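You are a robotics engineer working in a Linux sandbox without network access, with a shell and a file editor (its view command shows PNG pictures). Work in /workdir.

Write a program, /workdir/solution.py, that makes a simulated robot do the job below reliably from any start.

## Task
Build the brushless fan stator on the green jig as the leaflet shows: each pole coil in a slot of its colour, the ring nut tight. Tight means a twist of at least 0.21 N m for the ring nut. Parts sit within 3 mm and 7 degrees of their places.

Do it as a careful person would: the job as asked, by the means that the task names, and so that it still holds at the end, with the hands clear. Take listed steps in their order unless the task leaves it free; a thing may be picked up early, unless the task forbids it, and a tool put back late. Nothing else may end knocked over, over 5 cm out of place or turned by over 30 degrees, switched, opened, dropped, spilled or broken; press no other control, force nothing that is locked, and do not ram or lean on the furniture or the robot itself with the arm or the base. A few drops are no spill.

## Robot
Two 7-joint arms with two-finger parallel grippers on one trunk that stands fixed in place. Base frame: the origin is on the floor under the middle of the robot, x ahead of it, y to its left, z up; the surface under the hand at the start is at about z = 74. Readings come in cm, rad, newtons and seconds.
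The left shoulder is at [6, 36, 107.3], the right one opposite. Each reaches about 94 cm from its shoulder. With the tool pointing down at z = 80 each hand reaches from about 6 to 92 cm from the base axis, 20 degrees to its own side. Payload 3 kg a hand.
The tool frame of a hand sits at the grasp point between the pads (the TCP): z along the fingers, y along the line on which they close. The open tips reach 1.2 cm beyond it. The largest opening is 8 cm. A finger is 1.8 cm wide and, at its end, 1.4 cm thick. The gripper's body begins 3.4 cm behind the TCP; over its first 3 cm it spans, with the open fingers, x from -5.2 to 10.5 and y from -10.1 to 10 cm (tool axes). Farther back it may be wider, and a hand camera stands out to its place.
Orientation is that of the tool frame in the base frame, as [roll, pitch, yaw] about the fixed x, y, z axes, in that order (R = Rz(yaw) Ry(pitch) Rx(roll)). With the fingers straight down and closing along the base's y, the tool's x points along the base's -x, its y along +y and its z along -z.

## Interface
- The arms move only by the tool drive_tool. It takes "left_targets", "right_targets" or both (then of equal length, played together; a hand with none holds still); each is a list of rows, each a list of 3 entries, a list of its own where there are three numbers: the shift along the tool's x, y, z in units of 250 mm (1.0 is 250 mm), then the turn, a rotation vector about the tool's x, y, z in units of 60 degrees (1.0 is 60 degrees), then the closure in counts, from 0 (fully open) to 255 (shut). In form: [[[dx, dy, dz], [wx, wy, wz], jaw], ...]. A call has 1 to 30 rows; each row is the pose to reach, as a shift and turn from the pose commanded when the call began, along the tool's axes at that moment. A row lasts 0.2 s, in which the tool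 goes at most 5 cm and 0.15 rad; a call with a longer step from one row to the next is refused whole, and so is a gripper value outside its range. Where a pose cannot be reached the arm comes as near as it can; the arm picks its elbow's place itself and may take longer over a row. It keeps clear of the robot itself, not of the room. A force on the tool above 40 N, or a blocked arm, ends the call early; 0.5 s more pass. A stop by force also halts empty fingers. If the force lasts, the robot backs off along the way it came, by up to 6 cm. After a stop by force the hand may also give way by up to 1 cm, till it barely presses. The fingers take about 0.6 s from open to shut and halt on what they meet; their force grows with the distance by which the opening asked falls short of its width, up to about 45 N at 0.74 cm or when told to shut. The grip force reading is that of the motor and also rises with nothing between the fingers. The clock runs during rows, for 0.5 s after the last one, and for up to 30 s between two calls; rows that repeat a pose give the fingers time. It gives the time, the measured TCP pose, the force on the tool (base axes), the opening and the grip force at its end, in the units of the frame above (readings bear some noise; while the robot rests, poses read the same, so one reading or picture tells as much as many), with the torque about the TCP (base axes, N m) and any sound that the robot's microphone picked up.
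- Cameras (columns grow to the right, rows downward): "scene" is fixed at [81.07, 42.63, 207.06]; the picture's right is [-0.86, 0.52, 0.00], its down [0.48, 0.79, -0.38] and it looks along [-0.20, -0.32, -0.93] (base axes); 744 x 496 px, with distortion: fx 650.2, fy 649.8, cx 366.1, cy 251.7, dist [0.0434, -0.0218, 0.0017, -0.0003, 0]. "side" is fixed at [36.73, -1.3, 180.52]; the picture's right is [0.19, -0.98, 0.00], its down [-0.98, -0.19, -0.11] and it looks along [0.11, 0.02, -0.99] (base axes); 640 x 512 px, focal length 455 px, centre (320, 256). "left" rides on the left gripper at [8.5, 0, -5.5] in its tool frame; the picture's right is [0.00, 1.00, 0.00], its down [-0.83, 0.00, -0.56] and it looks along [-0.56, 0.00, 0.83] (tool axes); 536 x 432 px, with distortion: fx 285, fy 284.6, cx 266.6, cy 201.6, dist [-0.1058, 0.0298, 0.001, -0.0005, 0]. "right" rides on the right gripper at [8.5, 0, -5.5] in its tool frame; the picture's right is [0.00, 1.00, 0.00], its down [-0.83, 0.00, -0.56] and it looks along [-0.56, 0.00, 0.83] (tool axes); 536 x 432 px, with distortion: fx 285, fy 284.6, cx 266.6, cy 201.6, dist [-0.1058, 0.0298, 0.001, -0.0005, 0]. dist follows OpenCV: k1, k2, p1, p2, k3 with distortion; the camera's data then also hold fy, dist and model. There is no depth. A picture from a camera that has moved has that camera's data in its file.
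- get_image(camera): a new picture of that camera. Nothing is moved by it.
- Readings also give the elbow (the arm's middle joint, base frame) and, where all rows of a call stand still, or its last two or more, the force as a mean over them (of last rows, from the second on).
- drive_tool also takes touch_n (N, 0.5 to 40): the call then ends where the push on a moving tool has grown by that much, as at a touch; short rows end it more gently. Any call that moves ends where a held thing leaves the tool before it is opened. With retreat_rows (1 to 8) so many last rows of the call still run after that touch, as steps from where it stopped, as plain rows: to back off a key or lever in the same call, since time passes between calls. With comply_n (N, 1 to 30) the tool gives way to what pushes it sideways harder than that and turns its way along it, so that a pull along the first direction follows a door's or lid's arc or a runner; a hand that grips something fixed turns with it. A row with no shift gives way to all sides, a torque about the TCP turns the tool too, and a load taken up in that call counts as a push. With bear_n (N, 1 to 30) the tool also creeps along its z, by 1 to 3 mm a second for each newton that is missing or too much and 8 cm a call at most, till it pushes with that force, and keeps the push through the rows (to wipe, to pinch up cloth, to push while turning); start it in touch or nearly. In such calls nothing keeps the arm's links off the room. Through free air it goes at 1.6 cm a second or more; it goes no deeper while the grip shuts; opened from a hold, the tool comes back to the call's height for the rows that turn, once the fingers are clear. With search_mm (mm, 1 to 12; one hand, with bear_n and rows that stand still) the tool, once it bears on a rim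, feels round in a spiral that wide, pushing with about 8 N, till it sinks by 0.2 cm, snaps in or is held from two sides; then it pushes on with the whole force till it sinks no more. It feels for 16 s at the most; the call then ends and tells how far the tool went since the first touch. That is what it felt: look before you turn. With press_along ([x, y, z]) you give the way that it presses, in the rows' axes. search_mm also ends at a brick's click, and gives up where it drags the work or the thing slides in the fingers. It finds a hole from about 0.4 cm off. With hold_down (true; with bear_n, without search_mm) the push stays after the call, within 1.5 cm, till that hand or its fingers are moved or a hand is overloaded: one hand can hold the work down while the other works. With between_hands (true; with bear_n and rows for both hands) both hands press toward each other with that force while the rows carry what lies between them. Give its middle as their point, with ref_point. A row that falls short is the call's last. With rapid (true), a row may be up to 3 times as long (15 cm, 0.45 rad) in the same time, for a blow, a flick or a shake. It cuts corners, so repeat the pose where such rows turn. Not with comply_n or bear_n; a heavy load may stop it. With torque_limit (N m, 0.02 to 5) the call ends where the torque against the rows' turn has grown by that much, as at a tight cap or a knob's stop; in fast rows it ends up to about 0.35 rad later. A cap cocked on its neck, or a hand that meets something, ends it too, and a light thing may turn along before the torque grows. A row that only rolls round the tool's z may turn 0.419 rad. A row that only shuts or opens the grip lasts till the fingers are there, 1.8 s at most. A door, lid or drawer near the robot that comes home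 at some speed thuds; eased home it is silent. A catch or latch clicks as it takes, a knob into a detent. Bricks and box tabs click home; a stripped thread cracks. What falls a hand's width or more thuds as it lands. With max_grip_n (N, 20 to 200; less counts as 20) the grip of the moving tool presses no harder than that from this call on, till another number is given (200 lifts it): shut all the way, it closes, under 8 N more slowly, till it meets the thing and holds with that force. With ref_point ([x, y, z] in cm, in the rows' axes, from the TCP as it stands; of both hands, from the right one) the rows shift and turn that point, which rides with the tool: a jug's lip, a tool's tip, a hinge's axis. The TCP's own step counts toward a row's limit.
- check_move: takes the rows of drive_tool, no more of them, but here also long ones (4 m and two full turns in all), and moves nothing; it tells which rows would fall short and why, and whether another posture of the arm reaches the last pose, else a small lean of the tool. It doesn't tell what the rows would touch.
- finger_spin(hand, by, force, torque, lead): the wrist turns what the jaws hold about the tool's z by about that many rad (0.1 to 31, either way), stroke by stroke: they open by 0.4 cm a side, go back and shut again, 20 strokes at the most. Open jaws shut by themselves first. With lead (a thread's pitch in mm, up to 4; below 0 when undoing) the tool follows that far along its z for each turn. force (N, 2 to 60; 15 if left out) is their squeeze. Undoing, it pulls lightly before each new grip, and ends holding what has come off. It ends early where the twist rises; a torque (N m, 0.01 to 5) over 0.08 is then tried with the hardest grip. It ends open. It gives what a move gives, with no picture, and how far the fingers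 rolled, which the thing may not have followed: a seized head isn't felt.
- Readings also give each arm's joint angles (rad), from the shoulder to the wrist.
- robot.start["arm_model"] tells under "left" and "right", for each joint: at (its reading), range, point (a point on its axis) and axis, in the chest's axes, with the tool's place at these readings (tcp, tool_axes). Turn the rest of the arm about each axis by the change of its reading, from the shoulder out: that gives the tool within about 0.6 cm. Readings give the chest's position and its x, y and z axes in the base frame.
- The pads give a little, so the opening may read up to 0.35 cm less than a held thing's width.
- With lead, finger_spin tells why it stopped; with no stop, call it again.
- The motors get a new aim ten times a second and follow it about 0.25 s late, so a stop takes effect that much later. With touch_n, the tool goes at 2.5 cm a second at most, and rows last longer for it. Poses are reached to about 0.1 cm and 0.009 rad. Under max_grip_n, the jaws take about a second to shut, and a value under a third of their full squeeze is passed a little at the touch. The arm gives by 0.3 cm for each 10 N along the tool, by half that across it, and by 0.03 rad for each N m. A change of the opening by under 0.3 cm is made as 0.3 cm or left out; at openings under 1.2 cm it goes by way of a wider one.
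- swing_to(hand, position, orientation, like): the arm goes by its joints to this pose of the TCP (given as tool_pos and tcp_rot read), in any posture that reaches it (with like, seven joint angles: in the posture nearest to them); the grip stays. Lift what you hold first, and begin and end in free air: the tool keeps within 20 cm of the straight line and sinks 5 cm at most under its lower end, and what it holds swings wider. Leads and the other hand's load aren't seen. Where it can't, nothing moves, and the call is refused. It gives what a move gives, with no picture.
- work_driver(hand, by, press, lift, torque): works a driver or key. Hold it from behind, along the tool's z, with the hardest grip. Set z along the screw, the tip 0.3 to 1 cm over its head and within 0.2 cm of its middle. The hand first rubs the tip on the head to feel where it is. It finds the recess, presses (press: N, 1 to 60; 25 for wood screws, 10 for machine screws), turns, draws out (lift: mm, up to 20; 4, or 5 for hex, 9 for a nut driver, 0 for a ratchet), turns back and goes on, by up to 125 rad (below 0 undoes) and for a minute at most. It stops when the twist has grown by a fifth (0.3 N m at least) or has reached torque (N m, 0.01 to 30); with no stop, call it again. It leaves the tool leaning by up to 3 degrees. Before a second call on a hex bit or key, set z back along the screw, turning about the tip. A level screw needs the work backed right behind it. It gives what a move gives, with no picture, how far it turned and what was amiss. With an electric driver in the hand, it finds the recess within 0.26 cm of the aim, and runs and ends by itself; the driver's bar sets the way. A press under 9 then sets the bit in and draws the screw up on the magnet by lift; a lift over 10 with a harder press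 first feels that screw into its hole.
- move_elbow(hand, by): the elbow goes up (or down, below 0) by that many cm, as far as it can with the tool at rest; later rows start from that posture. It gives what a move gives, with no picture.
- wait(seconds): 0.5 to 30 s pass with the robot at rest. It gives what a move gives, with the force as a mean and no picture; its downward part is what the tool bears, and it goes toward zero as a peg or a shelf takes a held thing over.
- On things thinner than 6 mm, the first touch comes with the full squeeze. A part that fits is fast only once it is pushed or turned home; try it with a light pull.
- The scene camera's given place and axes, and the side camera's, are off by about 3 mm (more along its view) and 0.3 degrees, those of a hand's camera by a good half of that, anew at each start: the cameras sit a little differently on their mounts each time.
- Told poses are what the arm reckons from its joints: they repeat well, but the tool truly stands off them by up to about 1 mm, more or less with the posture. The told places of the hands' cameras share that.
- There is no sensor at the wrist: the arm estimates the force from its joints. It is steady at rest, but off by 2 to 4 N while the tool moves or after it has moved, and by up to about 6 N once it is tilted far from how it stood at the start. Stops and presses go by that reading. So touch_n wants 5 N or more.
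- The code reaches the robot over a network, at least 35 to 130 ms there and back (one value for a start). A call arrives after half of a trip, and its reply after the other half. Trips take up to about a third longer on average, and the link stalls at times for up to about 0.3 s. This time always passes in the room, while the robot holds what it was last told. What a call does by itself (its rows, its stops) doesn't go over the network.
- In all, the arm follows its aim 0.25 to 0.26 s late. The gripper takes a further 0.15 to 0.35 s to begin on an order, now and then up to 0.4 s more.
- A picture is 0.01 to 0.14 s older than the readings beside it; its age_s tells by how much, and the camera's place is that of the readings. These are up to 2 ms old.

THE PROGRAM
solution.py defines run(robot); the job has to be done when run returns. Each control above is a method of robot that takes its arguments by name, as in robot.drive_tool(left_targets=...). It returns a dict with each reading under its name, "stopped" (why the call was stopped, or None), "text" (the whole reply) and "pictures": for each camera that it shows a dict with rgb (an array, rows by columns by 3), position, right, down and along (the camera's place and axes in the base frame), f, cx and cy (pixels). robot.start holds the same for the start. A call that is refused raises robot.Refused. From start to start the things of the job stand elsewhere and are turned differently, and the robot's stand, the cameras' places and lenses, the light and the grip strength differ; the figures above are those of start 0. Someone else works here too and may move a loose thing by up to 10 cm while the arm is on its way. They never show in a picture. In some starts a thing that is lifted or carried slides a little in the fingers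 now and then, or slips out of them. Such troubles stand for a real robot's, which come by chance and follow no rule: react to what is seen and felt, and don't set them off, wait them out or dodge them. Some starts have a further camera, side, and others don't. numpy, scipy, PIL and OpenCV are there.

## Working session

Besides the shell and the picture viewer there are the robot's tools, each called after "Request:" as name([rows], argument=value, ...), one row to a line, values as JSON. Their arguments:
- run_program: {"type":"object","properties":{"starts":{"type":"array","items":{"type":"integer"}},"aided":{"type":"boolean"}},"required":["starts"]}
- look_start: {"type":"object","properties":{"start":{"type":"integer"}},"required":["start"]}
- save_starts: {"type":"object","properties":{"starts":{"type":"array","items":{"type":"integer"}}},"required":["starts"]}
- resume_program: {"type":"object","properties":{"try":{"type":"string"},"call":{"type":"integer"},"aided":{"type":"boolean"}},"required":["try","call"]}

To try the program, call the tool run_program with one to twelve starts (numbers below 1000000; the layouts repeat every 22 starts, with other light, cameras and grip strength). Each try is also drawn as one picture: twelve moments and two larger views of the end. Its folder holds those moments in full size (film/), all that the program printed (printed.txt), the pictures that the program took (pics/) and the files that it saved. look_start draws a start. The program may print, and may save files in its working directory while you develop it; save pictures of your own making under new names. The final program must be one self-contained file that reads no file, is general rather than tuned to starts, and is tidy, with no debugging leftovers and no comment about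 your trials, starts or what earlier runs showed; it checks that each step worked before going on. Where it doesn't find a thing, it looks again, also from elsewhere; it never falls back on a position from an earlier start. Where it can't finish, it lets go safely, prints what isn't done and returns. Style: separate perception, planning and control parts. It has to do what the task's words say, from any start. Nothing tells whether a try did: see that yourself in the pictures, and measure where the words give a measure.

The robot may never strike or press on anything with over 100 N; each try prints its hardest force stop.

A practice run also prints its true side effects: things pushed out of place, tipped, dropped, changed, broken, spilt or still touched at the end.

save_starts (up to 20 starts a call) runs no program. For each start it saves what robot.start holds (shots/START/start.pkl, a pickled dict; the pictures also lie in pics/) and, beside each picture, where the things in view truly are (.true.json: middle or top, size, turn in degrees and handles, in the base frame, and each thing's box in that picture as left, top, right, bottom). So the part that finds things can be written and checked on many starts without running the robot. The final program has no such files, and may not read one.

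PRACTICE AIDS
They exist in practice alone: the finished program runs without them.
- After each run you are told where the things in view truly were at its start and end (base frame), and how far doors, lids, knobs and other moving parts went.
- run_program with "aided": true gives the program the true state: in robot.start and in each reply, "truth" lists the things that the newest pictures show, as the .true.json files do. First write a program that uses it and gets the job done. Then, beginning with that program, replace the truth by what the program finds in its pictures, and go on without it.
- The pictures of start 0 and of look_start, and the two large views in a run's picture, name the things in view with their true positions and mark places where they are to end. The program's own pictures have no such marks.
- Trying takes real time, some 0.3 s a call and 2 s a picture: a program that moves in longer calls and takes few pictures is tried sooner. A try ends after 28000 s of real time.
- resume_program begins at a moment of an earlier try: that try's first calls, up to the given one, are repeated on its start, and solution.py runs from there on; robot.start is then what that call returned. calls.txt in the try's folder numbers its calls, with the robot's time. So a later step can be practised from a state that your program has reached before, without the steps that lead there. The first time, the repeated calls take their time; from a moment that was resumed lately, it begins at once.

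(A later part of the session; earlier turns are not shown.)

Request:
run_program(starts=[22,23,24,25,26,27,28,29,30,31,32,41], aided=true)

```text
start 22: the program ran to its end; ended at 655 s after 245 calls; force stops 0; side effects: none; picture: runs/025_start22/film.png
truly, at the start (base frame, cm): red pole coil middle [74.8, 12.0, 75.5], turned 108.0 degrees; yellow pole coil middle [76.9, 29.0, 75.5], turned 28.0 degrees; blue pole coil middle [65.3, 30.5, 75.5], turned 133.0 degrees; red pole coil middle [50.8, -9.3, 75.5], turned -148.0 degrees; yellow pole coil middle [79.6, 1.6, 75.5], turned -179.0 degrees; blue pole coil middle [60.5, -18.0, 75.5], turned 2.0 degrees; clamp disc middle [41.0, -18.3, 74.7], turned -161.0 degrees; nylon spacer middle [58.1, 14.5, 74.6], turned 26.0 degrees; driver board middle [73.7, -8.6, 74.7], turned -143.0 degrees; ring nut middle [67.3, -18.2, 74.7], turned 89.0 degrees; stator hub middle [65.7, 3.0, 80.0], turned -90.0 degrees; top cover middle [61.9, -42.5, 76.0], turned -90.0 degrees; rotor ring middle [76.7, -34.5, 74.8], turned -90.0 degrees; spares box lid flap middle [44.7, 36.9, 74.1], turned to 0.0 degrees (shut 90.0, open 0.0); spares box left lid wing middle [55.3, 46.2, 74.1], turned to 0.0 degrees (shut 90.0, open 0.0); spares box lid middle [44.7, 46.5, 74.1], turned to 0.0 degrees (shut 90.0, open 0.0)
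truly, at the end (base frame, cm): red pole coil middle [65.7, 7.0, 78.9], turned 91.0 degrees; yellow pole coil middle [69.2, 0.9, 78.9], turned -30.0 degrees; blue pole coil middle [62.2, 1.0, 78.9], turned -149.0 degrees; red pole coil middle [65.7, -1.1, 78.9], turned -89.0 degrees; yellow pole coil middle [62.2, 5.1, 78.9], turned 151.0 degrees; blue pole coil middle [69.2, 5.0, 78.9], turned 31.0 degrees; clamp disc middle [65.7, 3.0, 80.3], turned -132.0 degrees; nylon spacer middle [65.7, 3.0, 81.6], turned 26.0 degrees; driver board middle [65.7, 3.0, 82.9], turned -153.0 degrees; ring nut middle [65.7, 3.0, 84.3], turned 75.0 degrees; wound fan stator middle [76.7, -50.5, 82.5], turned -90.0 degrees; leaflet middle [76.6, 69.0, 87.3], turned -90.0 degrees; bottom cover middle [64.1, -63.0, 77.1], turned -90.0 degrees; top cover middle [61.9, -42.5, 76.0], turned -90.0 degrees; wooden stator ring middle [76.7, -50.5, 75.0], turned -90.0 degrees; spares box left back ear middle [56.3, 56.6, 74.1], turned to 0.0 degrees (shut 90.0, open 0.0)
truly, parts that move: spares box lid flap turns from 90 (shut) to 0 (open) degrees: 0 at the start, 0 to 0 on the way, 0 at the end; spares box left lid wing turns from 90 (shut) to 0 (open) degrees: 0 at the start, 0 to 0 on the way, 0 at the end; spares box lid turns from 90 (shut) to 0 (open) degrees: 0 at the start, 0 to 0 on the way, 0 at the end; spares box left back ear turns from 90 (shut) to 0 (open) degrees: 0 at the start, 0 to 0 on the way, 0 at the end; spares box left side turns from 90 (shut) to 0 (open) degrees: 0 at the start, 0 to 0 on the way, 0 at the end; spares box right lid wing turns from 90 (shut) to 0 (open) degrees: 0 at the start, 0 to 0 on the way, 0 at the end
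The stator is built and its ring nut is tight.

start 23: the program ran to its end; ended at 685 s after 245 calls; force stops 0; side effects: none; picture: runs/025_start23/film.png
truly, at the start (base frame, cm): red pole coil middle [79.0, 4.0, 75.5], turned -135.0 degrees; yellow pole coil middle [44.5, 0.2, 75.5], turned -25.0 degrees; blue pole coil middle [85.8, 18.9, 75.5], turned 88.0 degrees; red pole coil middle [70.4, 16.5, 75.5], turned -6.0 degrees; yellow pole coil middle [53.5, 17.8, 75.5], turned 88.0 degrees; blue pole coil middle [54.6, -2.7, 75.5], turned 157.0 degrees; clamp disc middle [58.6, 9.5, 74.7], turned 108.0 degrees; nylon spacer middle [67.1, -37.6, 74.6], turned -146.0 degrees; driver board middle [74.2, -27.0, 74.7], turned 95.0 degrees; ring nut middle [62.7, -12.5, 74.7], turned 75.0 degrees; spares box lid flap middle [49.7, 26.9, 74.1], turned to 0.0 degrees (shut 90.0, open 0.0); spares box lid middle [49.7, 36.5, 74.1], turned to 0.0 degrees (shut 90.0, open 0.0); spares box right lid wing middle [39.2, 36.2, 74.1], turned to 0.0 degrees (shut 90.0, open 0.0); spares box left lid wing middle [60.3, 36.2, 74.1], turned to 0.0 degrees (shut 90.0, open 0.0); stator hub middle [70.7, -7.0, 80.0], turned -90.0 degrees; spares box back wall middle [49.7, 46.6, 74.1], turned to -0.0 degrees (shut 90.0, open 0.0)
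truly, at the end (base frame, cm): red pole coil middle [70.7, -2.9, 78.9], turned 91.0 degrees; yellow pole coil middle [74.2, -9.1, 78.9], turned -29.0 degrees; blue pole coil middle [67.2, -9.0, 78.9], turned -149.0 degrees; red pole coil middle [70.7, -11.1, 78.9], turned -88.0 degrees; yellow pole coil middle [67.2, -4.9, 78.9], turned 152.0 degrees; blue pole coil middle [74.3, -5.0, 78.9], turned 31.0 degrees; clamp disc middle [70.7, -7.0, 80.3], turned 105.0 degrees; nylon spacer middle [70.7, -7.0, 81.6], turned -117.0 degrees; driver board middle [70.7, -7.0, 82.9], turned 88.0 degrees; ring nut middle [70.7, -7.0, 84.3], turned 114.0 degrees; leaflet middle [81.6, 59.0, 87.3], turned -90.0 degrees; top cover middle [66.9, -52.5, 76.0], turned -90.0 degrees; spares box left side middle [61.3, 57.2, 74.1], turned to 0.0 degrees (shut 90.0, open 0.0); spares box left back ear middle [61.3, 46.6, 74.1], turned to 0.0 degrees (shut 90.0, open 0.0); wound fan stator middle [81.7, -60.5, 82.5], turned -90.0 degrees; rotor ring middle [81.7, -44.5, 74.8], turned -90.0 degrees
truly, parts that move: spares box lid flap turns from 90 (shut) to 0 (open) degrees: 0 at the start, 0 to 0 on the way, 0 at the end; spares box lid turns from 90 (shut) to 0 (open) degrees: 0 at the start, 0 to 0 on the way, 0 at the end; spares box right lid wing turns from 90 (shut) to 0 (open) degrees: 0 at the start, 0 to 0 on the way, 0 at the end; spares box left lid wing turns from 90 (shut) to 0 (open) degrees: 0 at the start, 0 to 0 on the way, 0 at the end; spares box back wall turns from 90 (shut) to 0 (open) degrees: -0 at the start, -0 to -0 on the way, -0 at the end; spares box left side turns from 90 (shut) to 0 (open) degrees: 0 at the start, 0 to 0 on the way, 0 at the end; spares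 box left back ear turns from 90 (shut) to 0 (open) degrees: 0 at the start, 0 to 0 on the way, 0 at the end; spares box left front ear turns from 90 (shut) to 0 (open) degrees: -0 at the start, -0 to -0 on the way, -0 at the end
Setback with the red coil: the fingers didn't get hold of it
The stator is built and its ring nut is tight.

start 24: the program ran to its end; ended at 652 s after 244 calls; force stops 0; side effects: none; picture: runs/025_start24/film.png
truly, at the start (base frame, cm): red pole coil middle [47.5, 5.4, 75.5], turned 100.0 degrees; yellow pole coil middle [76.6, 4.2, 75.5], turned -92.0 degrees; blue pole coil middle [49.5, -6.0, 75.5], turned 63.0 degrees; red pole coil middle [48.7, -28.3, 75.5], turned 47.0 degrees; yellow pole coil middle [73.1, -25.1, 75.5], turned 100.0 degrees; blue pole coil middle [60.0, -4.6, 75.5], turned -110.0 degrees; clamp disc middle [53.9, -38.4, 74.7], turned -41.0 degrees; nylon spacer middle [63.8, -34.8, 74.6], turned 120.0 degrees; driver board middle [75.3, -37.6, 74.7], turned 14.0 degrees; ring nut middle [63.7, -48.2, 74.7], turned 119.0 degrees; spares box left lid wing middle [55.2, 26.2, 74.1], turned to 0.0 degrees (shut 90.0, open 0.0); spares box lid flap middle [44.7, 16.9, 74.1], turned to 0.0 degrees (shut 90.0, open 0.0); spares box lid middle [44.7, 26.5, 74.1], turned to 0.0 degrees (shut 90.0, open 0.0); stator hub middle [65.7, -17.0, 80.0], turned -90.0 degrees; spares box left back ear middle [56.2, 36.6, 74.1], turned to 0.0 degrees (shut 90.0, open 0.0); spares box back wall middle [44.7, 36.6, 74.1], turned to -0.0 degrees (shut 90.0, open 0.0)
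truly, at the end (base frame, cm): red pole coil middle [65.8, -12.9, 78.9], turned 90.0 degrees; yellow pole coil middle [69.2, -19.1, 78.9], turned -29.0 degrees; blue pole coil middle [69.2, -15.0, 78.9], turned 31.0 degrees; red pole coil middle [65.7, -21.1, 78.9], turned -89.0 degrees; yellow pole coil middle [62.2, -14.9, 78.9], turned 150.0 degrees; blue pole coil middle [62.2, -19.0, 78.9], turned -150.0 degrees; clamp disc middle [65.7, -17.0, 80.3], turned -43.0 degrees; nylon spacer middle [65.7, -17.0, 81.6], turned 137.0 degrees; driver board middle [65.7, -17.0, 82.9], turned 27.0 degrees; ring nut middle [65.7, -17.0, 84.3], turned 130.0 degrees; leaflet middle [76.6, 49.0, 87.3], turned -90.0 degrees; top cover middle [61.9, -62.5, 76.0], turned -90.0 degrees; rotor ring middle [76.7, -54.5, 74.8], turned -90.0 degrees; spares box left side middle [56.3, 47.2, 74.1], turned to 0.0 degrees (shut 90.0, open 0.0); spares box left front ear middle [56.3, 57.9, 74.1], turned to -0.0 degrees (shut 90.0, open 0.0); wound fan stator middle [76.7, -70.5, 82.5], turned -90.0 degrees
truly, parts that move: spares box left lid wing turns from 90 (shut) to 0 (open) degrees: 0 at the start, 0 to 0 on the way, 0 at the end; spares box lid flap turns from 90 (shut) to 0 (open) degrees: 0 at the start, 0 to 0 on the way, 0 at the end; spares box lid turns from 90 (shut) to 0 (open) degrees: 0 at the start, 0 to 0 on the way, 0 at the end; spares box left back ear turns from 90 (shut) to 0 (open) degrees: 0 at the start, 0 to 0 on the way, 0 at the end; spares box back wall turns from 90 (shut) to 0 (open) degrees: -0 at the start, -0 to -0 on the way, -0 at the end; spares box right lid wing turns from 90 (shut) to 0 (open) degrees: 0 at the start, 0 to 0 on the way, 0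 at the end; spares box left side turns from 90 (shut) to 0 (open) degrees: 0 at the start, 0 to 0 on the way, 0 at the end; spares box left front ear turns from 90 (shut) to 0 (open) degrees: -0 at the start, -0 to -0 on the way, -0 at the end
Setback with the red coil: stopped in row 8 (right hand): the held thing left the tool; the commanded pose is now the measured one
The stator is built and its ring nut is tight.

start 25: the program ran to its end; ended at 719 s after 283 calls; force stops 2, the hardest at 48 N; side effects: spares leaflet was pushed out of place; picture: runs/025_start25/film.png
truly, at the start (base frame, cm): red pole coil middle [77.8, 8.8, 75.5], turned 25.0 degrees; yellow pole coil middle [66.2, 17.2, 75.5], turned 82.0 degrees; blue pole coil middle [75.0, -12.8, 75.5], turned -31.0 degrees; red pole coil middle [43.7, 12.8, 75.5], turned 28.0 degrees; yellow pole coil middle [77.1, 18.1, 75.5], turned 9.0 degrees; blue pole coil middle [51.9, 3.4, 75.5], turned 133.0 degrees; clamp disc middle [46.0, -26.6, 74.7], turned -176.0 degrees; nylon spacer middle [57.1, -22.0, 74.6], turned -138.0 degrees; driver board middle [74.2, -24.8, 74.7], turned 120.0 degrees; ring nut middle [49.9, -15.7, 74.7], turned -32.0 degrees; top cover middle [61.9, -47.5, 76.0], turned -90.0 degrees; stator hub middle [65.7, -2.0, 80.0], turned -90.0 degrees; rotor ring middle [76.7, -39.5, 74.8], turned -90.0 degrees; spares box lid flap middle [44.7, 31.9, 74.1], turned to 0.0 degrees (shut 90.0, open 0.0); wound fan stator middle [76.7, -55.5, 82.5], turned -90.0 degrees; spares box left lid wing middle [55.3, 41.2, 74.1], turned to 0.0 degrees (shut 90.0, open 0.0)
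truly, at the end (base frame, cm): red pole coil middle [65.7, -6.1, 78.9], turned -89.0 degrees; yellow pole coil middle [62.2, 0.1, 78.9], turned 151.0 degrees; blue pole coil middle [69.2, 0.0, 78.9], turned 31.0 degrees; red pole coil middle [65.8, 2.1, 78.9], turned 90.0 degrees; yellow pole coil middle [69.2, -4.1, 78.9], turned -29.0 degrees; blue pole coil middle [62.2, -4.0, 78.9], turned -149.0 degrees; clamp disc middle [65.7, -2.0, 80.3], turned -178.0 degrees; nylon spacer middle [65.7, -2.0, 81.6], turned -140.0 degrees; driver board middle [65.7, -2.0, 82.9], turned 89.0 degrees; ring nut middle [65.7, -2.0, 84.3], turned -49.0 degrees; wound fan stator middle [76.7, -55.5, 82.5], turned -90.0 degrees; leaflet middle [82.5, 63.6, 87.3], turned -81.0 degrees; top cover middle [61.9, -47.5, 76.0], turned -90.0 degrees; wooden stator ring middle [76.7, -55.5, 75.0], turned -90.0 degrees; spares box left back ear middle [56.3, 51.6, 74.1], turned to 0.0 degrees (shut 90.0, open 0.0); bottom cover middle [64.1, -68.0, 77.1], turned -90.0 degrees
truly, parts that move: spares box lid flap turns from 90 (shut) to 0 (open) degrees: 0 at the start, 0 to 0 on the way, 0 at the end; spares box left lid wing turns from 90 (shut) to 0 (open) degrees: 0 at the start, 0 to 0 on the way, 0 at the end; spares box back wall turns from 90 (shut) to 0 (open) degrees: -0 at the start, -0 to -0 on the way, -0 at the end; spares box left back ear turns from 90 (shut) to 0 (open) degrees: 0 at the start, 0 to 0 on the way, 0 at the end; spares box left side turns from 90 (shut) to 0 (open) degrees: 0 at the start, 0 to 0 on the way, 0 at the end; spares box lid turns from 90 (shut) to 0 (open) degrees: 0 at the start, 0 to 0 on the way, 0 at the end; spares box right lid wing turns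 from 90 (shut) to 0 (open) degrees: 0 at the start, 0 to 0 on the way, 0 at the end
Setback with the blue coil: the fingers didn't get hold of it
Setback with the nylon spacer: no free way for the hand
The stator is built and its ring nut is tight.

start 26: the program ran to its end; ended at 809 s after 287 calls; force stops 0; side effects: none; picture: runs/025_start26/film.png
truly, at the start (base frame, cm): red pole coil middle [59.8, 10.7, 75.5], turned -148.0 degrees; yellow pole coil middle [55.2, -14.0, 75.5], turned -126.0 degrees; blue pole coil middle [76.2, -11.2, 75.5], turned 165.0 degrees; red pole coil middle [56.8, 19.3, 75.5], turned 113.0 degrees; yellow pole coil middle [82.3, 14.8, 75.5], turned 25.0 degrees; blue pole coil middle [49.2, 14.6, 75.5], turned -60.0 degrees; clamp disc middle [64.2, -19.9, 74.7], turned 71.0 degrees; nylon spacer middle [38.1, -22.4, 74.6], turned 51.0 degrees; driver board middle [74.9, -26.9, 74.7], turned 105.0 degrees; ring nut middle [55.0, -0.3, 74.7], turned -173.0 degrees; stator hub middle [65.7, -7.0, 80.0], turned -90.0 degrees; spares box lid flap middle [44.7, 26.9, 74.1], turned to 0.0 degrees (shut 90.0, open 0.0); spares box left lid wing middle [55.3, 36.2, 74.1], turned to 0.0 degrees (shut 90.0, open 0.0); top cover middle [61.9, -52.5, 76.0], turned -90.0 degrees; rotor ring middle [76.7, -44.5, 74.8], turned -90.0 degrees; spares box lid middle [44.7, 36.5, 74.1], turned to 0.0 degrees (shut 90.0, open 0.0)
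truly, at the end (base frame, cm): red pole coil middle [65.7, -11.1, 78.9], turned -89.0 degrees; yellow pole coil middle [69.2, -9.1, 78.9], turned -30.0 degrees; blue pole coil middle [69.2, -5.0, 78.9], turned 31.0 degrees; red pole coil middle [65.7, -3.0, 78.9], turned 91.0 degrees; yellow pole coil middle [62.2, -5.0, 78.9], turned 150.0 degrees; blue pole coil middle [62.2, -9.0, 78.9], turned -150.0 degrees; clamp disc middle [65.7, -7.0, 80.3], turned 69.0 degrees; nylon spacer middle [65.7, -7.1, 81.6], turned 79.0 degrees; driver board middle [65.7, -7.1, 82.9], turned 148.0 degrees; ring nut middle [65.7, -7.1, 84.3], turned 129.0 degrees; leaflet middle [76.6, 59.0, 87.3], turned -90.0 degrees; top cover middle [61.9, -52.5, 76.0], turned -90.0 degrees; wound fan stator middle [76.7, -60.5, 82.5], turned -90.0 degrees; rotor ring middle [76.7, -44.5, 74.8], turned -90.0 degrees; wooden stator ring middle [76.7, -60.5, 75.0], turned -90.0 degrees; spares box left side middle [56.3, 57.2, 74.1], turned to 0.0 degrees (shut 90.0, open 0.0)
truly, parts that move: spares box lid flap turns from 90 (shut) to 0 (open) degrees: 0 at the start, 0 to 0 on the way, 0 at the end; spares box left lid wing turns from 90 (shut) to 0 (open) degrees: 0 at the start, 0 to 0 on the way, 0 at the end; spares box lid turns from 90 (shut) to 0 (open) degrees: 0 at the start, 0 to 0 on the way, 0 at the end; spares box left back ear turns from 90 (shut) to 0 (open) degrees: 0 at the start, 0 to 0 on the way, 0 at the end; spares box right lid wing turns from 90 (shut) to 0 (open) degrees: 0 at the start, 0 to 0 on the way, 0 at the end; spares box left side turns from 90 (shut) to 0 (open) degrees: 0 at the start, 0 to 0 on the way, 0 at the end; spares box left front ear turns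 from 90 (shut) to 0 (open) degrees: -0 at the start, -0 to -0 on the way, -0 at the end
Setback with the red coil: stopped in row 4 (right hand): the held thing left the tool; the commanded pose is now the measured one
Setback with the yellow coil: stopped in row 16 (left hand): the held thing left the tool; the commanded pose is now the measured one
Setback with the yellow coil: the fingers didn't get hold of it
Setback with the yellow coil: stopped in row 16 (left hand): the held thing left the tool; the commanded pose is now the measured one
The stator is built and its ring nut is tight.

start 27: the program ran to its end; ended at 711 s after 243 calls; force stops 0; side effects: none; picture: runs/025_start27/film.png
truly, at the start (base frame, cm): red pole coil middle [68.4, -12.5, 75.5], turned -77.0 degrees; yellow pole coil middle [70.8, 21.2, 75.5], turned -19.0 degrees; blue pole coil middle [54.9, 15.3, 75.5], turned 140.0 degrees; red pole coil middle [85.5, 0.7, 75.5], turned -159.0 degrees; yellow pole coil middle [84.6, 24.1, 75.5], turned 33.0 degrees; blue pole coil middle [60.7, 6.2, 75.5], turned 141.0 degrees; clamp disc middle [52.7, -22.5, 74.7], turned -131.0 degrees; nylon spacer middle [71.8, 8.2, 74.6], turned -110.0 degrees; driver board middle [80.4, -23.7, 74.7], turned 80.0 degrees; ring nut middle [70.3, -28.4, 74.7], turned -175.0 degrees; spares box lid flap middle [54.7, 31.9, 74.1], turned to 0.0 degrees (shut 90.0, open 0.0); top cover middle [71.9, -47.5, 76.0], turned -90.0 degrees; spares box lid middle [54.7, 41.5, 74.1], turned to 0.0 degrees (shut 90.0, open 0.0); stator hub middle [75.7, -2.0, 80.0], turned -90.0 degrees; spares box left lid wing middle [65.2, 41.2, 74.1], turned to 0.0 degrees (shut 90.0, open 0.0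); spares box right lid wing middle [44.2, 41.2, 74.1], turned to 0.0 degrees (shut 90.0, open 0.0)
truly, at the end (base frame, cm): red pole coil middle [75.7, 2.1, 78.9], turned 92.0 degrees; yellow pole coil middle [79.2, -4.1, 78.9], turned -29.0 degrees; blue pole coil middle [72.2, -4.0, 78.9], turned -149.0 degrees; red pole coil middle [75.7, -6.1, 78.9], turned -88.0 degrees; yellow pole coil middle [72.2, 0.1, 78.9], turned 150.0 degrees; blue pole coil middle [79.2, 0.0, 78.9], turned 31.0 degrees; clamp disc middle [75.7, -2.0, 80.3], turned -133.0 degrees; nylon spacer middle [75.7, -2.0, 81.6], turned -102.0 degrees; driver board middle [75.7, -2.0, 82.9], turned 87.0 degrees; ring nut middle [75.7, -2.0, 84.3], turned 168.0 degrees; top cover middle [71.9, -47.5, 76.0], turned -90.0 degrees; spares box left back ear middle [66.2, 51.6, 74.1], turned to 0.0 degrees (shut 90.0, open 0.0); leaflet middle [86.6, 64.0, 87.3], turned -90.0 degrees; spares box left side middle [66.3, 62.2, 74.1], turned to 0.0 degrees (shut 90.0, open 0.0); spares box left lid wing middle [65.2, 41.2, 74.1], turned to 0.0 degrees (shut 90.0, open 0.0); spares box back wall middle [54.7, 51.6, 74.1], turned to -0.0 degrees (shut 90.0, open 0.0)
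truly, parts that move: spares box lid flap turns from 90 (shut) to 0 (open) degrees: 0 at the start, 0 to 0 on the way, 0 at the end; spares box lid turns from 90 (shut) to 0 (open) degrees: 0 at the start, 0 to 0 on the way, 0 at the end; spares box left lid wing turns from 90 (shut) to 0 (open) degrees: 0 at the start, 0 to 0 on the way, 0 at the end; spares box right lid wing turns from 90 (shut) to 0 (open) degrees: 0 at the start, 0 to 0 on the way, 0 at the end; spares box left back ear turns from 90 (shut) to 0 (open) degrees: 0 at the start, 0 to 0 on the way, 0 at the end; spares box left side turns from 90 (shut) to 0 (open) degrees: 0 at the start, 0 to 0 on the way, 0 at the end; spares box back wall turns from 90 (shut) to 0 (open) degrees: -0 at the start, -0 to -0 on the way, -0 at the end
Setback with the yellow coil: the fingers didn't get hold of it
The stator is built and its ring nut is tight.

start 28: the program ran to its end; ended at 648 s after 235 calls; force stops 0; side effects: none; picture: runs/025_start28/film.png
truly, at the start (base frame, cm): red pole coil middle [63.9, -23.9, 75.5], turned -18.0 degrees; yellow pole coil middle [76.0, -20.4, 75.5], turned 157.0 degrees; blue pole coil middle [71.8, 3.3, 75.5], turned 129.0 degrees; red pole coil middle [79.7, 1.5, 75.5], turned 77.0 degrees; yellow pole coil middle [83.2, 15.5, 75.5], turned 62.0 degrees; blue pole coil middle [46.7, 6.0, 75.5], turned 128.0 degrees; clamp disc middle [55.6, -36.3, 74.7], turned 3.0 degrees; nylon spacer middle [64.4, 1.4, 74.6], turned -6.0 degrees; driver board middle [69.0, -36.6, 74.7], turned -111.0 degrees; ring nut middle [54.0, -24.7, 74.7], turned -44.0 degrees; stator hub middle [65.7, -12.0, 80.0], turned -90.0 degrees; top cover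 middle [61.9, -57.5, 76.0], turned -90.0 degrees; spares box left lid wing middle [55.3, 31.2, 74.1], turned to 0.0 degrees (shut 90.0, open 0.0); rotor ring middle [76.7, -49.5, 74.8], turned -90.0 degrees; spares box lid flap middle [44.7, 21.9, 74.1], turned to 0.0 degrees (shut 90.0, open 0.0); spares box lid middle [44.7, 31.5, 74.1], turned to 0.0 degrees (shut 90.0, open 0.0)
truly, at the end (base frame, cm): red pole coil middle [65.7, -7.9, 78.9], turned 92.0 degrees; yellow pole coil middle [69.2, -14.1, 78.9], turned -29.0 degrees; blue pole coil middle [62.2, -14.0, 78.9], turned -149.0 degrees; red pole coil middle [65.7, -16.1, 78.9], turned -88.0 degrees; yellow pole coil middle [62.2, -9.9, 78.9], turned 151.0 degrees; blue pole coil middle [69.2, -10.0, 78.9], turned 32.0 degrees; clamp disc middle [65.7, -12.1, 80.3], turned 2.0 degrees; nylon spacer middle [65.7, -12.1, 81.6], turned 20.0 degrees; driver board middle [65.6, -12.0, 82.9], turned -91.0 degrees; ring nut middle [65.7, -12.0, 84.3], turned -65.0 degrees; leaflet middle [76.6, 54.0, 87.3], turned -90.0 degrees; top cover middle [61.9, -57.5, 76.0], turned -90.0 degrees; rotor ring middle [76.7, -49.5, 74.8], turned -90.0 degrees; wound fan stator middle [76.7, -65.5, 82.5], turned -90.0 degrees; spares box left side middle [56.3, 52.2, 74.1], turned to 0.0 degrees (shut 90.0, open 0.0); spares box left back ear middle [56.3, 41.6, 74.1], turned to 0.0 degrees (shut 90.0, open 0.0)
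truly, parts that move: spares box left lid wing turns from 90 (shut) to 0 (open) degrees: 0 at the start, 0 to 0 on the way, 0 at the end; spares box lid flap turns from 90 (shut) to 0 (open) degrees: 0 at the start, 0 to 0 on the way, 0 at the end; spares box lid turns from 90 (shut) to 0 (open) degrees: 0 at the start, 0 to 0 on the way, 0 at the end; spares box left back ear turns from 90 (shut) to 0 (open) degrees: 0 at the start, 0 to 0 on the way, 0 at the end; spares box right lid wing turns from 90 (shut) to 0 (open) degrees: 0 at the start, 0 to 0 on the way, 0 at the end; spares box left side turns from 90 (shut) to 0 (open) degrees: 0 at the start, 0 to 0 on the way, 0 at the end; spares box left front ear turns from 90 (shut) to 0 (open) degrees: -0 at the start, -0 to -0 on the way, -0 at the end
Setback with the yellow coil: the fingers didn't get hold of it
The stator is built and its ring nut is tight.

start 29: the program ran to its end; ended at 726 s after 261 calls; force stops 0; side effects: none; picture: runs/025_start29/film.png
truly, at the start (base frame, cm): red pole coil middle [53.9, -1.0, 75.5], turned 150.0 degrees; yellow pole coil middle [82.3, 0.7, 75.5], turned 1.0 degrees; blue pole coil middle [66.2, -5.0, 75.5], turned 169.0 degrees; red pole coil middle [74.3, 14.9, 75.5], turned -31.0 degrees; yellow pole coil middle [58.5, -11.8, 75.5], turned -107.0 degrees; blue pole coil middle [85.0, -27.1, 75.5], turned 28.0 degrees; clamp disc middle [55.9, -21.6, 74.7], turned 33.0 degrees; nylon spacer middle [82.4, -35.1, 74.6], turned 158.0 degrees; driver board middle [51.8, -43.2, 74.7], turned 99.0 degrees; ring nut middle [70.4, -33.3, 74.7], turned -177.0 degrees; spares box lid flap middle [54.7, 16.9, 74.1], turned to 0.0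 degrees (shut 90.0, open 0.0); spares box left lid wing middle [65.2, 26.2, 74.1], turned to 0.0 degrees (shut 90.0, open 0.0); spares box lid middle [54.7, 26.5, 74.1], turned to 0.0 degrees (shut 90.0, open 0.0); spares box left back ear middle [66.2, 36.6, 74.1], turned to 0.0 degrees (shut 90.0, open 0.0); spares box right lid wing middle [44.2, 26.2, 74.1], turned to 0.0 degrees (shut 90.0, open 0.0); spares box back wall middle [54.7, 36.6, 74.1], turned to -0.0 degrees (shut 90.0, open 0.0)
truly, at the end (base frame, cm): red pole coil middle [75.7, -12.9, 78.9], turned 90.0 degrees; yellow pole coil middle [79.2, -19.0, 78.9], turned -30.0 degrees; blue pole coil middle [79.2, -15.0, 78.9], turned 30.0 degrees; red pole coil middle [75.7, -21.1, 78.9], turned -89.0 degrees; yellow pole coil middle [72.2, -15.0, 78.9], turned 149.0 degrees; blue pole coil middle [72.2, -19.0, 78.9], turned -150.0 degrees; clamp disc middle [75.7, -17.0, 80.3], turned 33.0 degrees; nylon spacer middle [75.7, -17.0, 81.6], turned 162.0 degrees; driver board middle [75.7, -16.9, 82.9], turned 90.0 degrees; ring nut middle [75.7, -17.0, 84.3], turned 173.0 degrees; leaflet middle [86.6, 49.0, 87.3], turned -90.0 degrees; top cover middle [71.9, -62.5, 76.0], turned -90.0 degrees; spares box left side middle [66.3, 47.2, 74.1], turned to 0.0 degrees (shut 90.0, open 0.0); spares box middle [54.7, 47.2, 74.1], turned 180.0 degrees; spares box left back ear middle [66.2, 36.6, 74.1], turned to 0.0 degrees (shut 90.0, open 0.0); spares box back wall middle [54.7, 36.6, 74.1], turned to -0.0 degrees (shut 90.0, open 0.0)
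truly, parts that move: spares box lid flap turns from 90 (shut) to 0 (open) degrees: 0 at the start, 0 to 0 on the way, 0 at the end; spares box left lid wing turns from 90 (shut) to 0 (open) degrees: 0 at the start, 0 to 0 on the way, 0 at the end; spares box lid turns from 90 (shut) to 0 (open) degrees: 0 at the start, 0 to 0 on the way, 0 at the end; spares box left back ear turns from 90 (shut) to 0 (open) degrees: 0 at the start, 0 to 0 on the way, 0 at the end; spares box right lid wing turns from 90 (shut) to 0 (open) degrees: 0 at the start, 0 to 0 on the way, 0 at the end; spares box back wall turns from 90 (shut) to 0 (open) degrees: -0 at the start, -0 to -0 on the way, -0 at the end; spares box right back ear turns from 90 (shut) to 0 (open) degrees: 0 at the start, 0 to 0 on the way, 0 at the end; spares box left side turns from 90 (shut) to 0 (open) degrees: 0 at the start, 0 to 0 on the way, 0 at the end
Setback with the red coil: stopped in row 6 (left hand): the held thing left the tool; the commanded pose is now the measured one
Setback with the yellow coil: stopped in row 5 (left hand): the held thing left the tool; the commanded pose is now the measured one
The stator is built and its ring nut is tight.

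start 30: the program ran to its end; ended at 699 s after 268 calls; force stops 0; side effects: none; picture: runs/025_start30/film.png
truly, at the start (base frame, cm): red pole coil middle [66.3, 35.7, 75.5], turned 3.0 degrees; yellow pole coil middle [46.2, 18.9, 75.5], turned -40.0 degrees; blue pole coil middle [79.4, 20.6, 75.5], turned -61.0 degrees; red pole coil middle [57.4, 26.7, 75.5], turned 141.0 degrees; yellow pole coil middle [60.7, 19.1, 75.5], turned 128.0 degrees; blue pole coil middle [53.3, 10.3, 75.5], turned -168.0 degrees; clamp disc middle [50.1, -3.7, 74.7], turned 8.0 degrees; nylon spacer middle [56.6, -8.6, 74.6], turned 2.0 degrees; driver board middle [72.7, -14.8, 74.7], turned 7.0 degrees; ring nut middle [62.2, -15.6, 74.7], turned -70.0 degrees; spares box lid flap middle [44.7, 36.9, 74.1], turned to 0.0 degrees (shut 90.0, open 0.0); spares box left lid wing middle [55.3, 46.2, 74.1], turned to 0.0 degrees (shut 90.0, open 0.0); stator hub middle [65.7, 3.0, 80.0], turned -90.0 degrees; spares box lid middle [44.7, 46.5, 74.1], turned to 0.0 degrees (shut 90.0, open 0.0); spares box left back ear middle [56.3, 56.6, 74.1], turned to 0.0 degrees (shut 90.0, open 0.0); spares box right lid wing middle [34.2, 46.2, 74.1], turned to 0.0 degrees (shut 90.0, open 0.0)
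truly, at the end (base frame, cm): red pole coil middle [65.7, -1.1, 78.9], turned -88.0 degrees; yellow pole coil middle [69.2, 0.9, 78.9], turned -30.0 degrees; blue pole coil middle [69.2, 5.0, 78.9], turned 31.0 degrees; red pole coil middle [65.7, 7.0, 78.9], turned 91.0 degrees; yellow pole coil middle [62.2, 5.1, 78.9], turned 149.0 degrees; blue pole coil middle [62.2, 1.0, 78.9], turned -150.0 degrees; clamp disc middle [65.7, 3.0, 80.3], turned 7.0 degrees; nylon spacer middle [65.7, 3.0, 81.6], turned -1.0 degrees; driver board middle [65.7, 3.0, 82.9], turned 28.0 degrees; ring nut middle [65.7, 3.0, 84.3], turned -50.0 degrees; wound fan stator middle [76.7, -50.5, 82.5], turned -90.0 degrees; leaflet middle [76.6, 69.0, 87.3], turned -90.0 degrees; top cover middle [61.9, -42.5, 76.0], turned -90.0 degrees; bottom cover middle [64.1, -63.0, 77.1], turned -90.0 degrees; wooden stator ring middle [76.7, -50.5, 75.0], turned -90.0 degrees; spares box left back ear middle [56.3, 56.6, 74.1], turned to 0.0 degrees (shut 90.0, open 0.0)
truly, parts that move: spares box lid flap turns from 90 (shut) to 0 (open) degrees: 0 at the start, 0 to 0 on the way, 0 at the end; spares box left lid wing turns from 90 (shut) to 0 (open) degrees: 0 at the start, 0 to 0 on the way, 0 at the end; spares box lid turns from 90 (shut) to 0 (open) degrees: 0 at the start, 0 to 0 on the way, 0 at the end; spares box left back ear turns from 90 (shut) to 0 (open) degrees: 0 at the start, 0 to 0 on the way, 0 at the end; spares box right lid wing turns from 90 (shut) to 0 (open) degrees: 0 at the start, 0 to 0 on the way, 0 at the end; spares box left side turns from 90 (shut) to 0 (open) degrees: 0 at the start, 0 to 0 on the way, 0 at the end; spares box back wall turns from 90 (shut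) to 0 (open) degrees: -0 at the start, -0 to -0 on the way, -0 at the end
Setback with the yellow coil: stopped in row 7 (left hand): the held thing left the tool; the commanded pose is now the measured one
Setback with the ring nut: stopped in row 5 (right hand): the held thing left the tool; the commanded pose is now the measured one
Setback with the ring nut: stopped in row 4 (right hand): the held thing left the tool; the commanded pose is now the measured one
The stator is built and its ring nut is tight.

start 31: the program ran to its end; ended at 719 s after 264 calls; force stops 0; side effects: none; picture: runs/025_start31/film.png
truly, at the start (base frame, cm): red pole coil middle [72.3, 8.7, 75.5], turned 71.0 degrees; yellow pole coil middle [68.7, 20.0, 75.5], turned 111.0 degrees; blue pole coil middle [80.5, 3.0, 75.5], turned 71.0 degrees; red pole coil middle [78.2, -16.9, 75.5], turned 45.0 degrees; yellow pole coil middle [76.1, -4.8, 75.5], turned -141.0 degrees; blue pole coil middle [47.6, -7.4, 75.5], turned -66.0 degrees; clamp disc middle [59.2, 9.6, 74.7], turned 157.0 degrees; nylon spacer middle [61.7, -41.1, 74.6], turned -16.0 degrees; driver board middle [70.1, -33.2, 74.7], turned 105.0 degrees; ring nut middle [58.2, -21.0, 74.7], turned -16.0 degrees; stator hub middle [65.7, -12.0, 80.0], turned -90.0 degrees; spares box lid flap middle [44.7, 21.9, 74.1], turned to 0.0 degrees (shut 90.0, open 0.0); spares box left lid wing middle [55.3, 31.2, 74.1], turned to 0.0 degrees (shut 90.0, open 0.0); spares box lid middle [44.7, 31.5, 74.1], turned to 0.0 degrees (shut 90.0, open 0.0); spares box right lid wing middle [34.2, 31.2, 74.1], turned to 0.0 degrees (shut 90.0, open 0.0); spares box left back ear middle [56.3, 41.6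, 74.1], turned to 0.0 degrees (shut 90.0, open 0.0)
truly, at the end (base frame, cm): red pole coil middle [65.7, -16.1, 78.9], turned -89.0 degrees; yellow pole coil middle [69.2, -14.1, 78.9], turned -29.0 degrees; blue pole coil middle [69.2, -10.0, 78.9], turned 32.0 degrees; red pole coil middle [65.7, -8.0, 78.9], turned 92.0 degrees; yellow pole coil middle [62.2, -10.0, 78.9], turned 151.0 degrees; blue pole coil middle [62.2, -14.0, 78.9], turned -149.0 degrees; clamp disc middle [65.6, -12.0, 80.3], turned 155.0 degrees; nylon spacer middle [65.7, -12.0, 81.6], turned 39.0 degrees; driver board middle [65.7, -12.0, 82.9], turned 147.0 degrees; ring nut middle [65.7, -12.0, 84.3], turned -67.0 degrees; leaflet middle [76.6, 54.0, 87.3], turned -90.0 degrees; top cover middle [61.9, -57.5, 76.0], turned -90.0 degrees; rotor ring middle [76.7, -49.5, 74.8], turned -90.0 degrees; wound fan stator middle [76.7, -65.5, 82.5], turned -90.0 degrees; spares box left side middle [56.3, 52.2, 74.1], turned to 0.0 degrees (shut 90.0, open 0.0); spares box left back ear middle [56.3, 41.6, 74.1], turned to 0.0 degrees (shut 90.0, open 0.0)
truly, parts that move: spares box lid flap turns from 90 (shut) to 0 (open) degrees: 0 at the start, 0 to 0 on the way, 0 at the end; spares box left lid wing turns from 90 (shut) to 0 (open) degrees: 0 at the start, 0 to 0 on the way, 0 at the end; spares box lid turns from 90 (shut) to 0 (open) degrees: 0 at the start, 0 to 0 on the way, 0 at the end; spares box right lid wing turns from 90 (shut) to 0 (open) degrees: 0 at the start, 0 to 0 on the way, 0 at the end; spares box left back ear turns from 90 (shut) to 0 (open) degrees: 0 at the start, 0 to 0 on the way, 0 at the end; spares box left side turns from 90 (shut) to 0 (open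) degrees: 0 at the start, 0 to 0 on the way, 0 at the end; spares box left front ear turns from 90 (shut) to 0 (open) degrees: -0 at the start, -0 to -0 on the way, -0 at the end
Setback with the red coil: the fingers didn't get hold of it
Setback with the nylon spacer: it doesn't go down the shaft
The stator is built and its ring nut is tight.

start 32: the program ran to its end; ended at 683 s after 241 calls; force stops 0; side effects: none; picture: runs/025_start32/film.png
truly, at the start (base frame, cm): red pole coil middle [74.2, 19.0, 75.5], turned 172.0 degrees; yellow pole coil middle [68.7, -14.5, 75.5], turned 92.0 degrees; blue pole coil middle [78.9, 12.1, 75.5], turned 15.0 degrees; red pole coil middle [85.5, -11.7, 75.5], turned 162.0 degrees; yellow pole coil middle [71.0, 11.5, 75.5], turned 100.0 degrees; blue pole coil middle [73.6, 26.1, 75.5], turned -170.0 degrees; clamp disc middle [76.3, -22.8, 74.7], turned 44.0 degrees; nylon spacer middle [54.3, -25.2, 74.6], turned -78.0 degrees; driver board middle [56.0, -8.3, 74.7], turned 82.0 degrees; ring nut middle [67.1, -28.1, 74.7], turned -97.0 degrees; top cover middle [71.9, -47.5, 76.0], turned -90.0 degrees; spares box lid flap middle [54.7, 31.9, 74.1], turned to 0.0 degrees (shut 90.0, open 0.0); stator hub middle [75.7, -2.0, 80.0], turned -90.0 degrees; spares box lid middle [54.7, 41.5, 74.1], turned to 0.0 degrees (shut 90.0, open 0.0); rotor ring middle [86.7, -39.5, 74.8], turned -90.0 degrees; spares box left lid wing middle [65.3, 41.2, 74.1], turned to 0.0 degrees (shut 90.0, open 0.0)
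truly, at the end (base frame, cm): red pole coil middle [75.7, 2.0, 78.9], turned 91.0 degrees; yellow pole coil middle [72.2, 0.1, 78.9], turned 150.0 degrees; blue pole coil middle [72.2, -4.0, 78.9], turned -150.0 degrees; red pole coil middle [75.7, -6.1, 78.9], turned -90.0 degrees; yellow pole coil middle [79.2, -4.0, 78.9], turned -30.0 degrees; blue pole coil middle [79.2, 0.0, 78.9], turned 30.0 degrees; clamp disc middle [75.7, -2.0, 80.3], turned 43.0 degrees; nylon spacer middle [75.7, -2.0, 81.6], turned -84.0 degrees; driver board middle [75.7, -2.0, 82.9], turned 90.0 degrees; ring nut middle [75.7, -2.0, 84.3], turned -117.0 degrees; top cover middle [71.9, -47.5, 76.0], turned -90.0 degrees; spares box left back ear middle [66.3, 51.6, 74.1], turned to 0.0 degrees (shut 90.0, open 0.0); leaflet middle [86.6, 64.0, 87.3], turned -90.0 degrees; spares box left side middle [66.3, 62.2, 74.1], turned to 0.0 degrees (shut 90.0, open 0.0); spares box left lid wing middle [65.3, 41.2, 74.1], turned to 0.0 degrees (shut 90.0, open 0.0); spares box back wall middle [54.7, 51.6, 74.1], turned to -0.0 degrees (shut 90.0, open 0.0)
truly, parts that move: spares box lid flap turns from 90 (shut) to 0 (open) degrees: 0 at the start, 0 to 0 on the way, 0 at the end; spares box lid turns from 90 (shut) to 0 (open) degrees: 0 at the start, 0 to 0 on the way, 0 at the end; spares box left lid wing turns from 90 (shut) to 0 (open) degrees: 0 at the start, 0 to 0 on the way, 0 at the end; spares box right lid wing turns from 90 (shut) to 0 (open) degrees: 0 at the start, 0 to 0 on the way, 0 at the end; spares box left back ear turns from 90 (shut) to 0 (open) degrees: 0 at the start, 0 to 0 on the way, 0 at the end; spares box left side turns from 90 (shut) to 0 (open) degrees: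 0 at the start, 0 to 0 on the way, 0 at the end; spares box back wall turns from 90 (shut) to 0 (open) degrees: -0 at the start, -0 to -0 on the way, -0 at the end
The stator is built and its ring nut is tight.

start 41: the program ran to its end; ended at 741 s after 252 calls; force stops 0; side effects: none; picture: runs/025_start41/film.png
truly, at the start (base frame, cm): red pole coil middle [76.0, 12.8, 75.5], turned -89.0 degrees; yellow pole coil middle [55.3, 12.4, 75.5], turned 119.0 degrees; blue pole coil middle [72.6, 22.5, 75.5], turned 176.0 degrees; red pole coil middle [65.1, 16.7, 75.5], turned -141.0 degrees; yellow pole coil middle [43.1, 12.1, 75.5], turned 120.0 degrees; blue pole coil middle [54.8, 25.3, 75.5], turned 33.0 degrees; clamp disc middle [61.6, -13.3, 74.7], turned -149.0 degrees; nylon spacer middle [68.9, -6.3, 74.6], turned 11.0 degrees; driver board middle [77.5, -8.5, 74.7], turned -166.0 degrees; ring nut middle [75.6, -21.7, 74.7], turned -13.0 degrees; spares box lid flap middle [44.7, 36.9, 74.1], turned to 0.0 degrees (shut 90.0, open 0.0); stator hub middle [65.7, 3.0, 80.0], turned -90.0 degrees; spares box lid middle [44.7, 46.5, 74.1], turned to 0.0 degrees (shut 90.0, open 0.0); spares box left lid wing middle [55.3, 46.2, 74.1], turned to 0.0 degrees (shut 90.0, open 0.0); spares box right lid wing middle [34.2, 46.2, 74.1], turned to 0.0 degrees (shut 90.0, open 0.0)
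truly, at the end (base frame, cm): red pole coil middle [65.7, -1.1, 78.9], turned -88.0 degrees; yellow pole coil middle [62.2, 5.1, 78.9], turned 150.0 degrees; blue pole coil middle [62.2, 1.0, 78.9], turned -149.0 degrees; red pole coil middle [65.7, 7.1, 78.9], turned 92.0 degrees; yellow pole coil middle [69.2, 0.9, 78.9], turned -30.0 degrees; blue pole coil middle [69.2, 5.0, 78.9], turned 32.0 degrees; clamp disc middle [65.7, 3.0, 80.3], turned -152.0 degrees; nylon spacer middle [65.7, 3.0, 81.6], turned 8.0 degrees; driver board middle [65.7, 3.0, 82.9], turned -95.0 degrees; ring nut middle [65.7, 3.0, 84.3], turned -31.0 degrees; wound fan stator middle [76.7, -50.5, 82.5], turned -90.0 degrees; leaflet middle [76.6, 69.0, 87.3], turned -90.0 degrees; top cover middle [61.9, -42.5, 76.0], turned -90.0 degrees; bottom cover middle [64.1, -63.0, 77.1], turned -90.0 degrees; wooden stator ring middle [76.7, -50.5, 75.0], turned -90.0 degrees; spares box left back ear middle [56.3, 56.6, 74.1], turned to 0.0 degrees (shut 90.0, open 0.0)
truly, parts that move: spares box lid flap turns from 90 (shut) to 0 (open) degrees: 0 at the start, 0 to 0 on the way, 0 at the end; spares box lid turns from 90 (shut) to 0 (open) degrees: 0 at the start, 0 to 0 on the way, 0 at the end; spares box left lid wing turns from 90 (shut) to 0 (open) degrees: 0 at the start, 0 to 0 on the way, 0 at the end; spares box right lid wing turns from 90 (shut) to 0 (open) degrees: 0 at the start, 0 to 0 on the way, 0 at the end; spares box left back ear turns from 90 (shut) to 0 (open) degrees: 0 at the start, 0 to 0 on the way, 0 at the end; spares box left side turns from 90 (shut) to 0 (open) degrees: 0 at the start, 0 to 0 on the way, 0 at the end
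Setback with the red coil: stopped in row 5 (right hand): the held thing left the tool; the commanded pose is now the measured one
Setback with the red coil: stopped in row 13 (right hand): the held thing left the tool; the commanded pose is now the measured one
The stator is built and its ring nut is tight.
```

```bash
cd /workdir/my; python3 rep.py 025 | grep -v "^  holds\|NUT 84\.[35]\|left the tool" | cut -c1-190; grep -n "" /workdir/runs/025_start25/log.txt | sed -n '/clamp disc/,$p' | cut -c1-260 | grep -A22 "DONE.*clamp disc"
```

```text
== 025_start22 655 c245 END
  plan rL rL> rR yL yL> yL bR bL> bL cL nL dR rR
  seen .75 .65 .80 .74 .82 .78 .76 .74 .76 .76 .71 .65 .70 .93 seated .76 .76 .74 .73 .73 .75 .86 .50 .78 .84
== 025_start23 685 c245 END
   88 c31 PRINT Setback with the red coil: the fingers didn't get hold of it
   492 c229  ROUND (70.48 -7.24 86.24|-179 1 -108)
  plan rL rL rL yR yR bR bL> bL cL nR dR rR> rR
  seen .73 .79 .50 .78 .75 .77 .79 .77 .81 .78 .80 .74 .74 .79 .72 .84 .83 .95 seated .00 .72 .69 .78 .76 .74 .76 .84 .42 .76 .83
== 025_start24 652 c244 END
   443 c216  FELT driver board True
  plan rR rR rR yR yL> yR bR bL cR nR dR rR
  seen .83 .83 .83 .85 .82 .65 .77 .82 .81 .70 .76 .84 .72 .75 .92 seated 0.25 .80 .74 .76 .77 .78 .75 .86 .53 .52 .67
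== 025_start25 719 c283 END
   226 c100 PRINT Setback with the blue coil: the fingers didn't get hold of it
   232 c105  DONE pic25 blue coil q-0.20 [-0.12 -0.23 -0.07] 7deg TRUE [79.3, -8.6, 75.5] y-30.0 t0
   394 c192 PRINT Setback with the nylon spacer: no free way for the hand (81.32 58.01 101.79|180 -0 -164) [-0.251, 0.963, -0.079, 0.719, 0.066, 1.463, -0.019]
   470 c228  ROUND (65.58 -1.97 82.60|179 0 89)
  plan rR rL yL yR bR bR bR cR nL dR rR
  seen .83 .79 .76 .78 .78 .71 .77 .80 .82 .49 .57 .72 .73 .82 .95 seated .79 .76 .76 .71 0.20 .78 .76 .85 .45 .75 .79
== 025_start26 809 c287 END
   330 c131 PRINT Setback with the yellow coil: the fingers didn't get hold of it
   626 c272  ROUND (65.66 -6.95 86.31|-180 1 -106)
  plan rR rR rL yL yL> yL yR> yL> yL> yL> yR bR bL cR nL dR rR
  seen .82 .77 .79 .83 .78 .79 .76 .79 .76 .63 .81 .75 .75 .75 .78 .72 .82 .81 .76 .83 .76 .83 .83 seated .00 .81 .75 .76 0.29 .78 .74 .75 .85 .64 .76 .70
== 025_start27 711 c243 END
   251 c96 PRINT Setback with the yellow coil: the fingers didn't get hold of it
   469 c194  ROUND (75.79 -1.96 82.27|180 0 117)
  plan rR rL> rR yL yL> yL> yR bR bR cR nL dR rR
  seen .80 .83 .82 .74 .74 .77 .71 .78 .77 .77 .83 .75 .83 .96 seated .79 .76 .71 .74 .74 .70 .85 .67 .80 .86
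== 025_start28 648 c235 END
   232 c94 PRINT Setback with the yellow coil: the fingers didn't get hold of it
   467 c220  ROUND (65.58 -12.33 86.39|-180 1 -120)
  plan rR rL> rL yL yR yR bR bR cR nR dR rR
  seen .77 .70 .80 .77 .77 .67 .75 .75 .76 .84 .68 .74 .90 seated .77 .73 .74 0.26 .74 .73 .70 .84 .41 .66 .68
== 025_start29 726 c261 END
  SLID 228 c90  hold pic22 (0.10 0.04 1.63|tip 11.5) gap 2.67 q0.76 (72.12 -15.19 83.83|0 -2 149) TRUE [72.2, -15.1, 83.8] y150.0 t0 cpu 0 exp [ 0.1   1.32 10.  ]
   539 c246  ROUND (75.50 -17.23 86.35|-180 1 -120)
  plan rR rL> rL> rR yR yL> yR bR bR> bR cR nR dR rR
  seen .79 .69 .82 .69 .78 .74 .78 .74 .74 .71 .67 .72 .80 .77 .68 .75 .94 seated .75 .71 .65 .72 .70 .68 .82 .43 .77 .77
== 025_start30 699 c268 END
   384 c174  ROUND (65.64 2.93 81.81|180 1 105)
   453 c217  FELT driver board True
   489 c241  DONE pic48 ring nut q-0.43 [-0.28  0.24  0.02] 0deg TRUE [62.4, -15.1, 74.7] y-31.0 t0
  plan rL rL> rR yR yL yL bL bL> bL cL nL dR rR rR rR
  seen .81 .71 .82 .79 .63 .79 .72 .78 .73 .73 .75 .75 .81 .66 .76 .93 .77 .96 .74 seated .71 .81 .76 0.35 .74 .73 .73 .82 .79 .52 0.46 0.43 .65
== 025_start31 719 c264 END
   77 c29 PRINT Setback with the red coil: the fingers didn't get hold of it
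  SLID 413 c188  hold pic38 (0.08 0.00 0.79|tip -1.2) gap 2.48 q0.34 (65.35 -12.25 87.30|-1 1 -0) TRUE [65.5, -12.0, 87.1] y-16.0 t0 cpu 0 exp [-0.    1.03  0.  ]
   423 c194  ROUND (65.65 -12.03 82.63|-180 0 -135)
   428 c195  ROUND (65.51 -12.16 82.72|-180 1 -135)
   428 c195 PRINT Setback with the nylon spacer: it doesn't go down the shaft
   500 c235  ROUND (65.65 -12.24 83.92|-180 0 -91)
   537 c249  ROUND (65.69 -12.07 86.30|180 0 -121)
  plan rR rR rR yR yL> yR bL bL> bL cL nR nR dR rR
  seen .79 .62 .74 .79 .80 .76 .76 .77 .76 .72 .77 .78 .72 .66 .76 .92 seated .00 .76 .73 .71 .73 .75 .74 .86 .57 .75 .83
== 025_start32 683 c241 END
  plan rL rR> rR yR yL> yR bL bL cR nR dR rR
  seen .72 .87 .83 .78 .81 .69 .79 .72 .71 .72 .78 .67 .76 .95 seated .75 .80 .74 .79 .76 .72 .85 .51 .76 .83
== 025_start41 740 c252 END
   547 c237  ROUND (65.74 3.09 86.27|180 1 -119)
  plan rL rR rR> rL> rR yR yR bL bL cL nL dR rR
  seen .80 .79 .74 .71 .63 .80 .69 .76 .74 .74 .75 .76 .76 .73 .81 .76 .76 .81 .94 seated .76 0.30 .78 .74 .75 .74 .78 .85 .64 .72 .68
68:325 c151  DONE pic34 clamp disc q0.85 [ 0.02 -0.01  0.05] 0deg TRUE [65.7, -2.0, 80.3] y-177.0 t0
69:328 c153  revise pic35  [] cpu 0
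70:332 c155  revise pic36  [] cpu 1
71:348 c162  JIG pic39 [] TRUE [57.1, -22.0, 74.6] y-138.0 t0 cpu 3
72:357 c164  revise pic40  [] cpu 0
73:359 c166  revise pic41  [] cpu 0
74:362 c168  revise pic42  [] cpu 0
75:364 c170  revise pic43  [] cpu 0
76:381 c179  revise pic47  [] cpu 1
77:381 c179  revise pic47  [] cpu 1
78:381 c179  revise pic47  [] cpu 0
79:381 c179  revise pic47  ['(90.84 60.78 75.28|-1 90 129) q0.49 TRUE [57.1, -22.0, 74.6] y-138.0 t0'] cpu 0
80:394 c180 STOP stopped in row 13 (left hand): the force on the tool passed its limit  (68.00 21.96 106.07|180 0 -180) [[81.32, 58.01, 101.79], 3.17, 0.1]
81:394 c181  revise pic48  [] cpu 1
82:394 c182  revise pic49  [] cpu 0
83:394 c183  revise pic50  [] cpu 0
84:394 c186  JIG pic53 [] TRUE [57.1, -22.0, 74.6] y-138.0 t0 cpu 0
85:394 c187  revise pic54  [] cpu 0
86:394 c188  revise pic55  [] cpu 0
87:394 c189  revise pic56  [] cpu 0
88:394 c190  revise pic57  [] cpu 0
89:394 c192 PRINT Setback with the nylon spacer: no free way for the hand (81.32 58.01 101.79|180 -0 -164) [-0.251, 0.963, -0.079, 0.719, 0.066, 1.463, -0.019]
90:402 c195 STOP stopped in row 4 (left hand): the force on the tool passed its limit a (81.28 57.92 102.80|180 -0 -164) [[81.56, 58.22, 101.72], 4.59, 0.1]
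```

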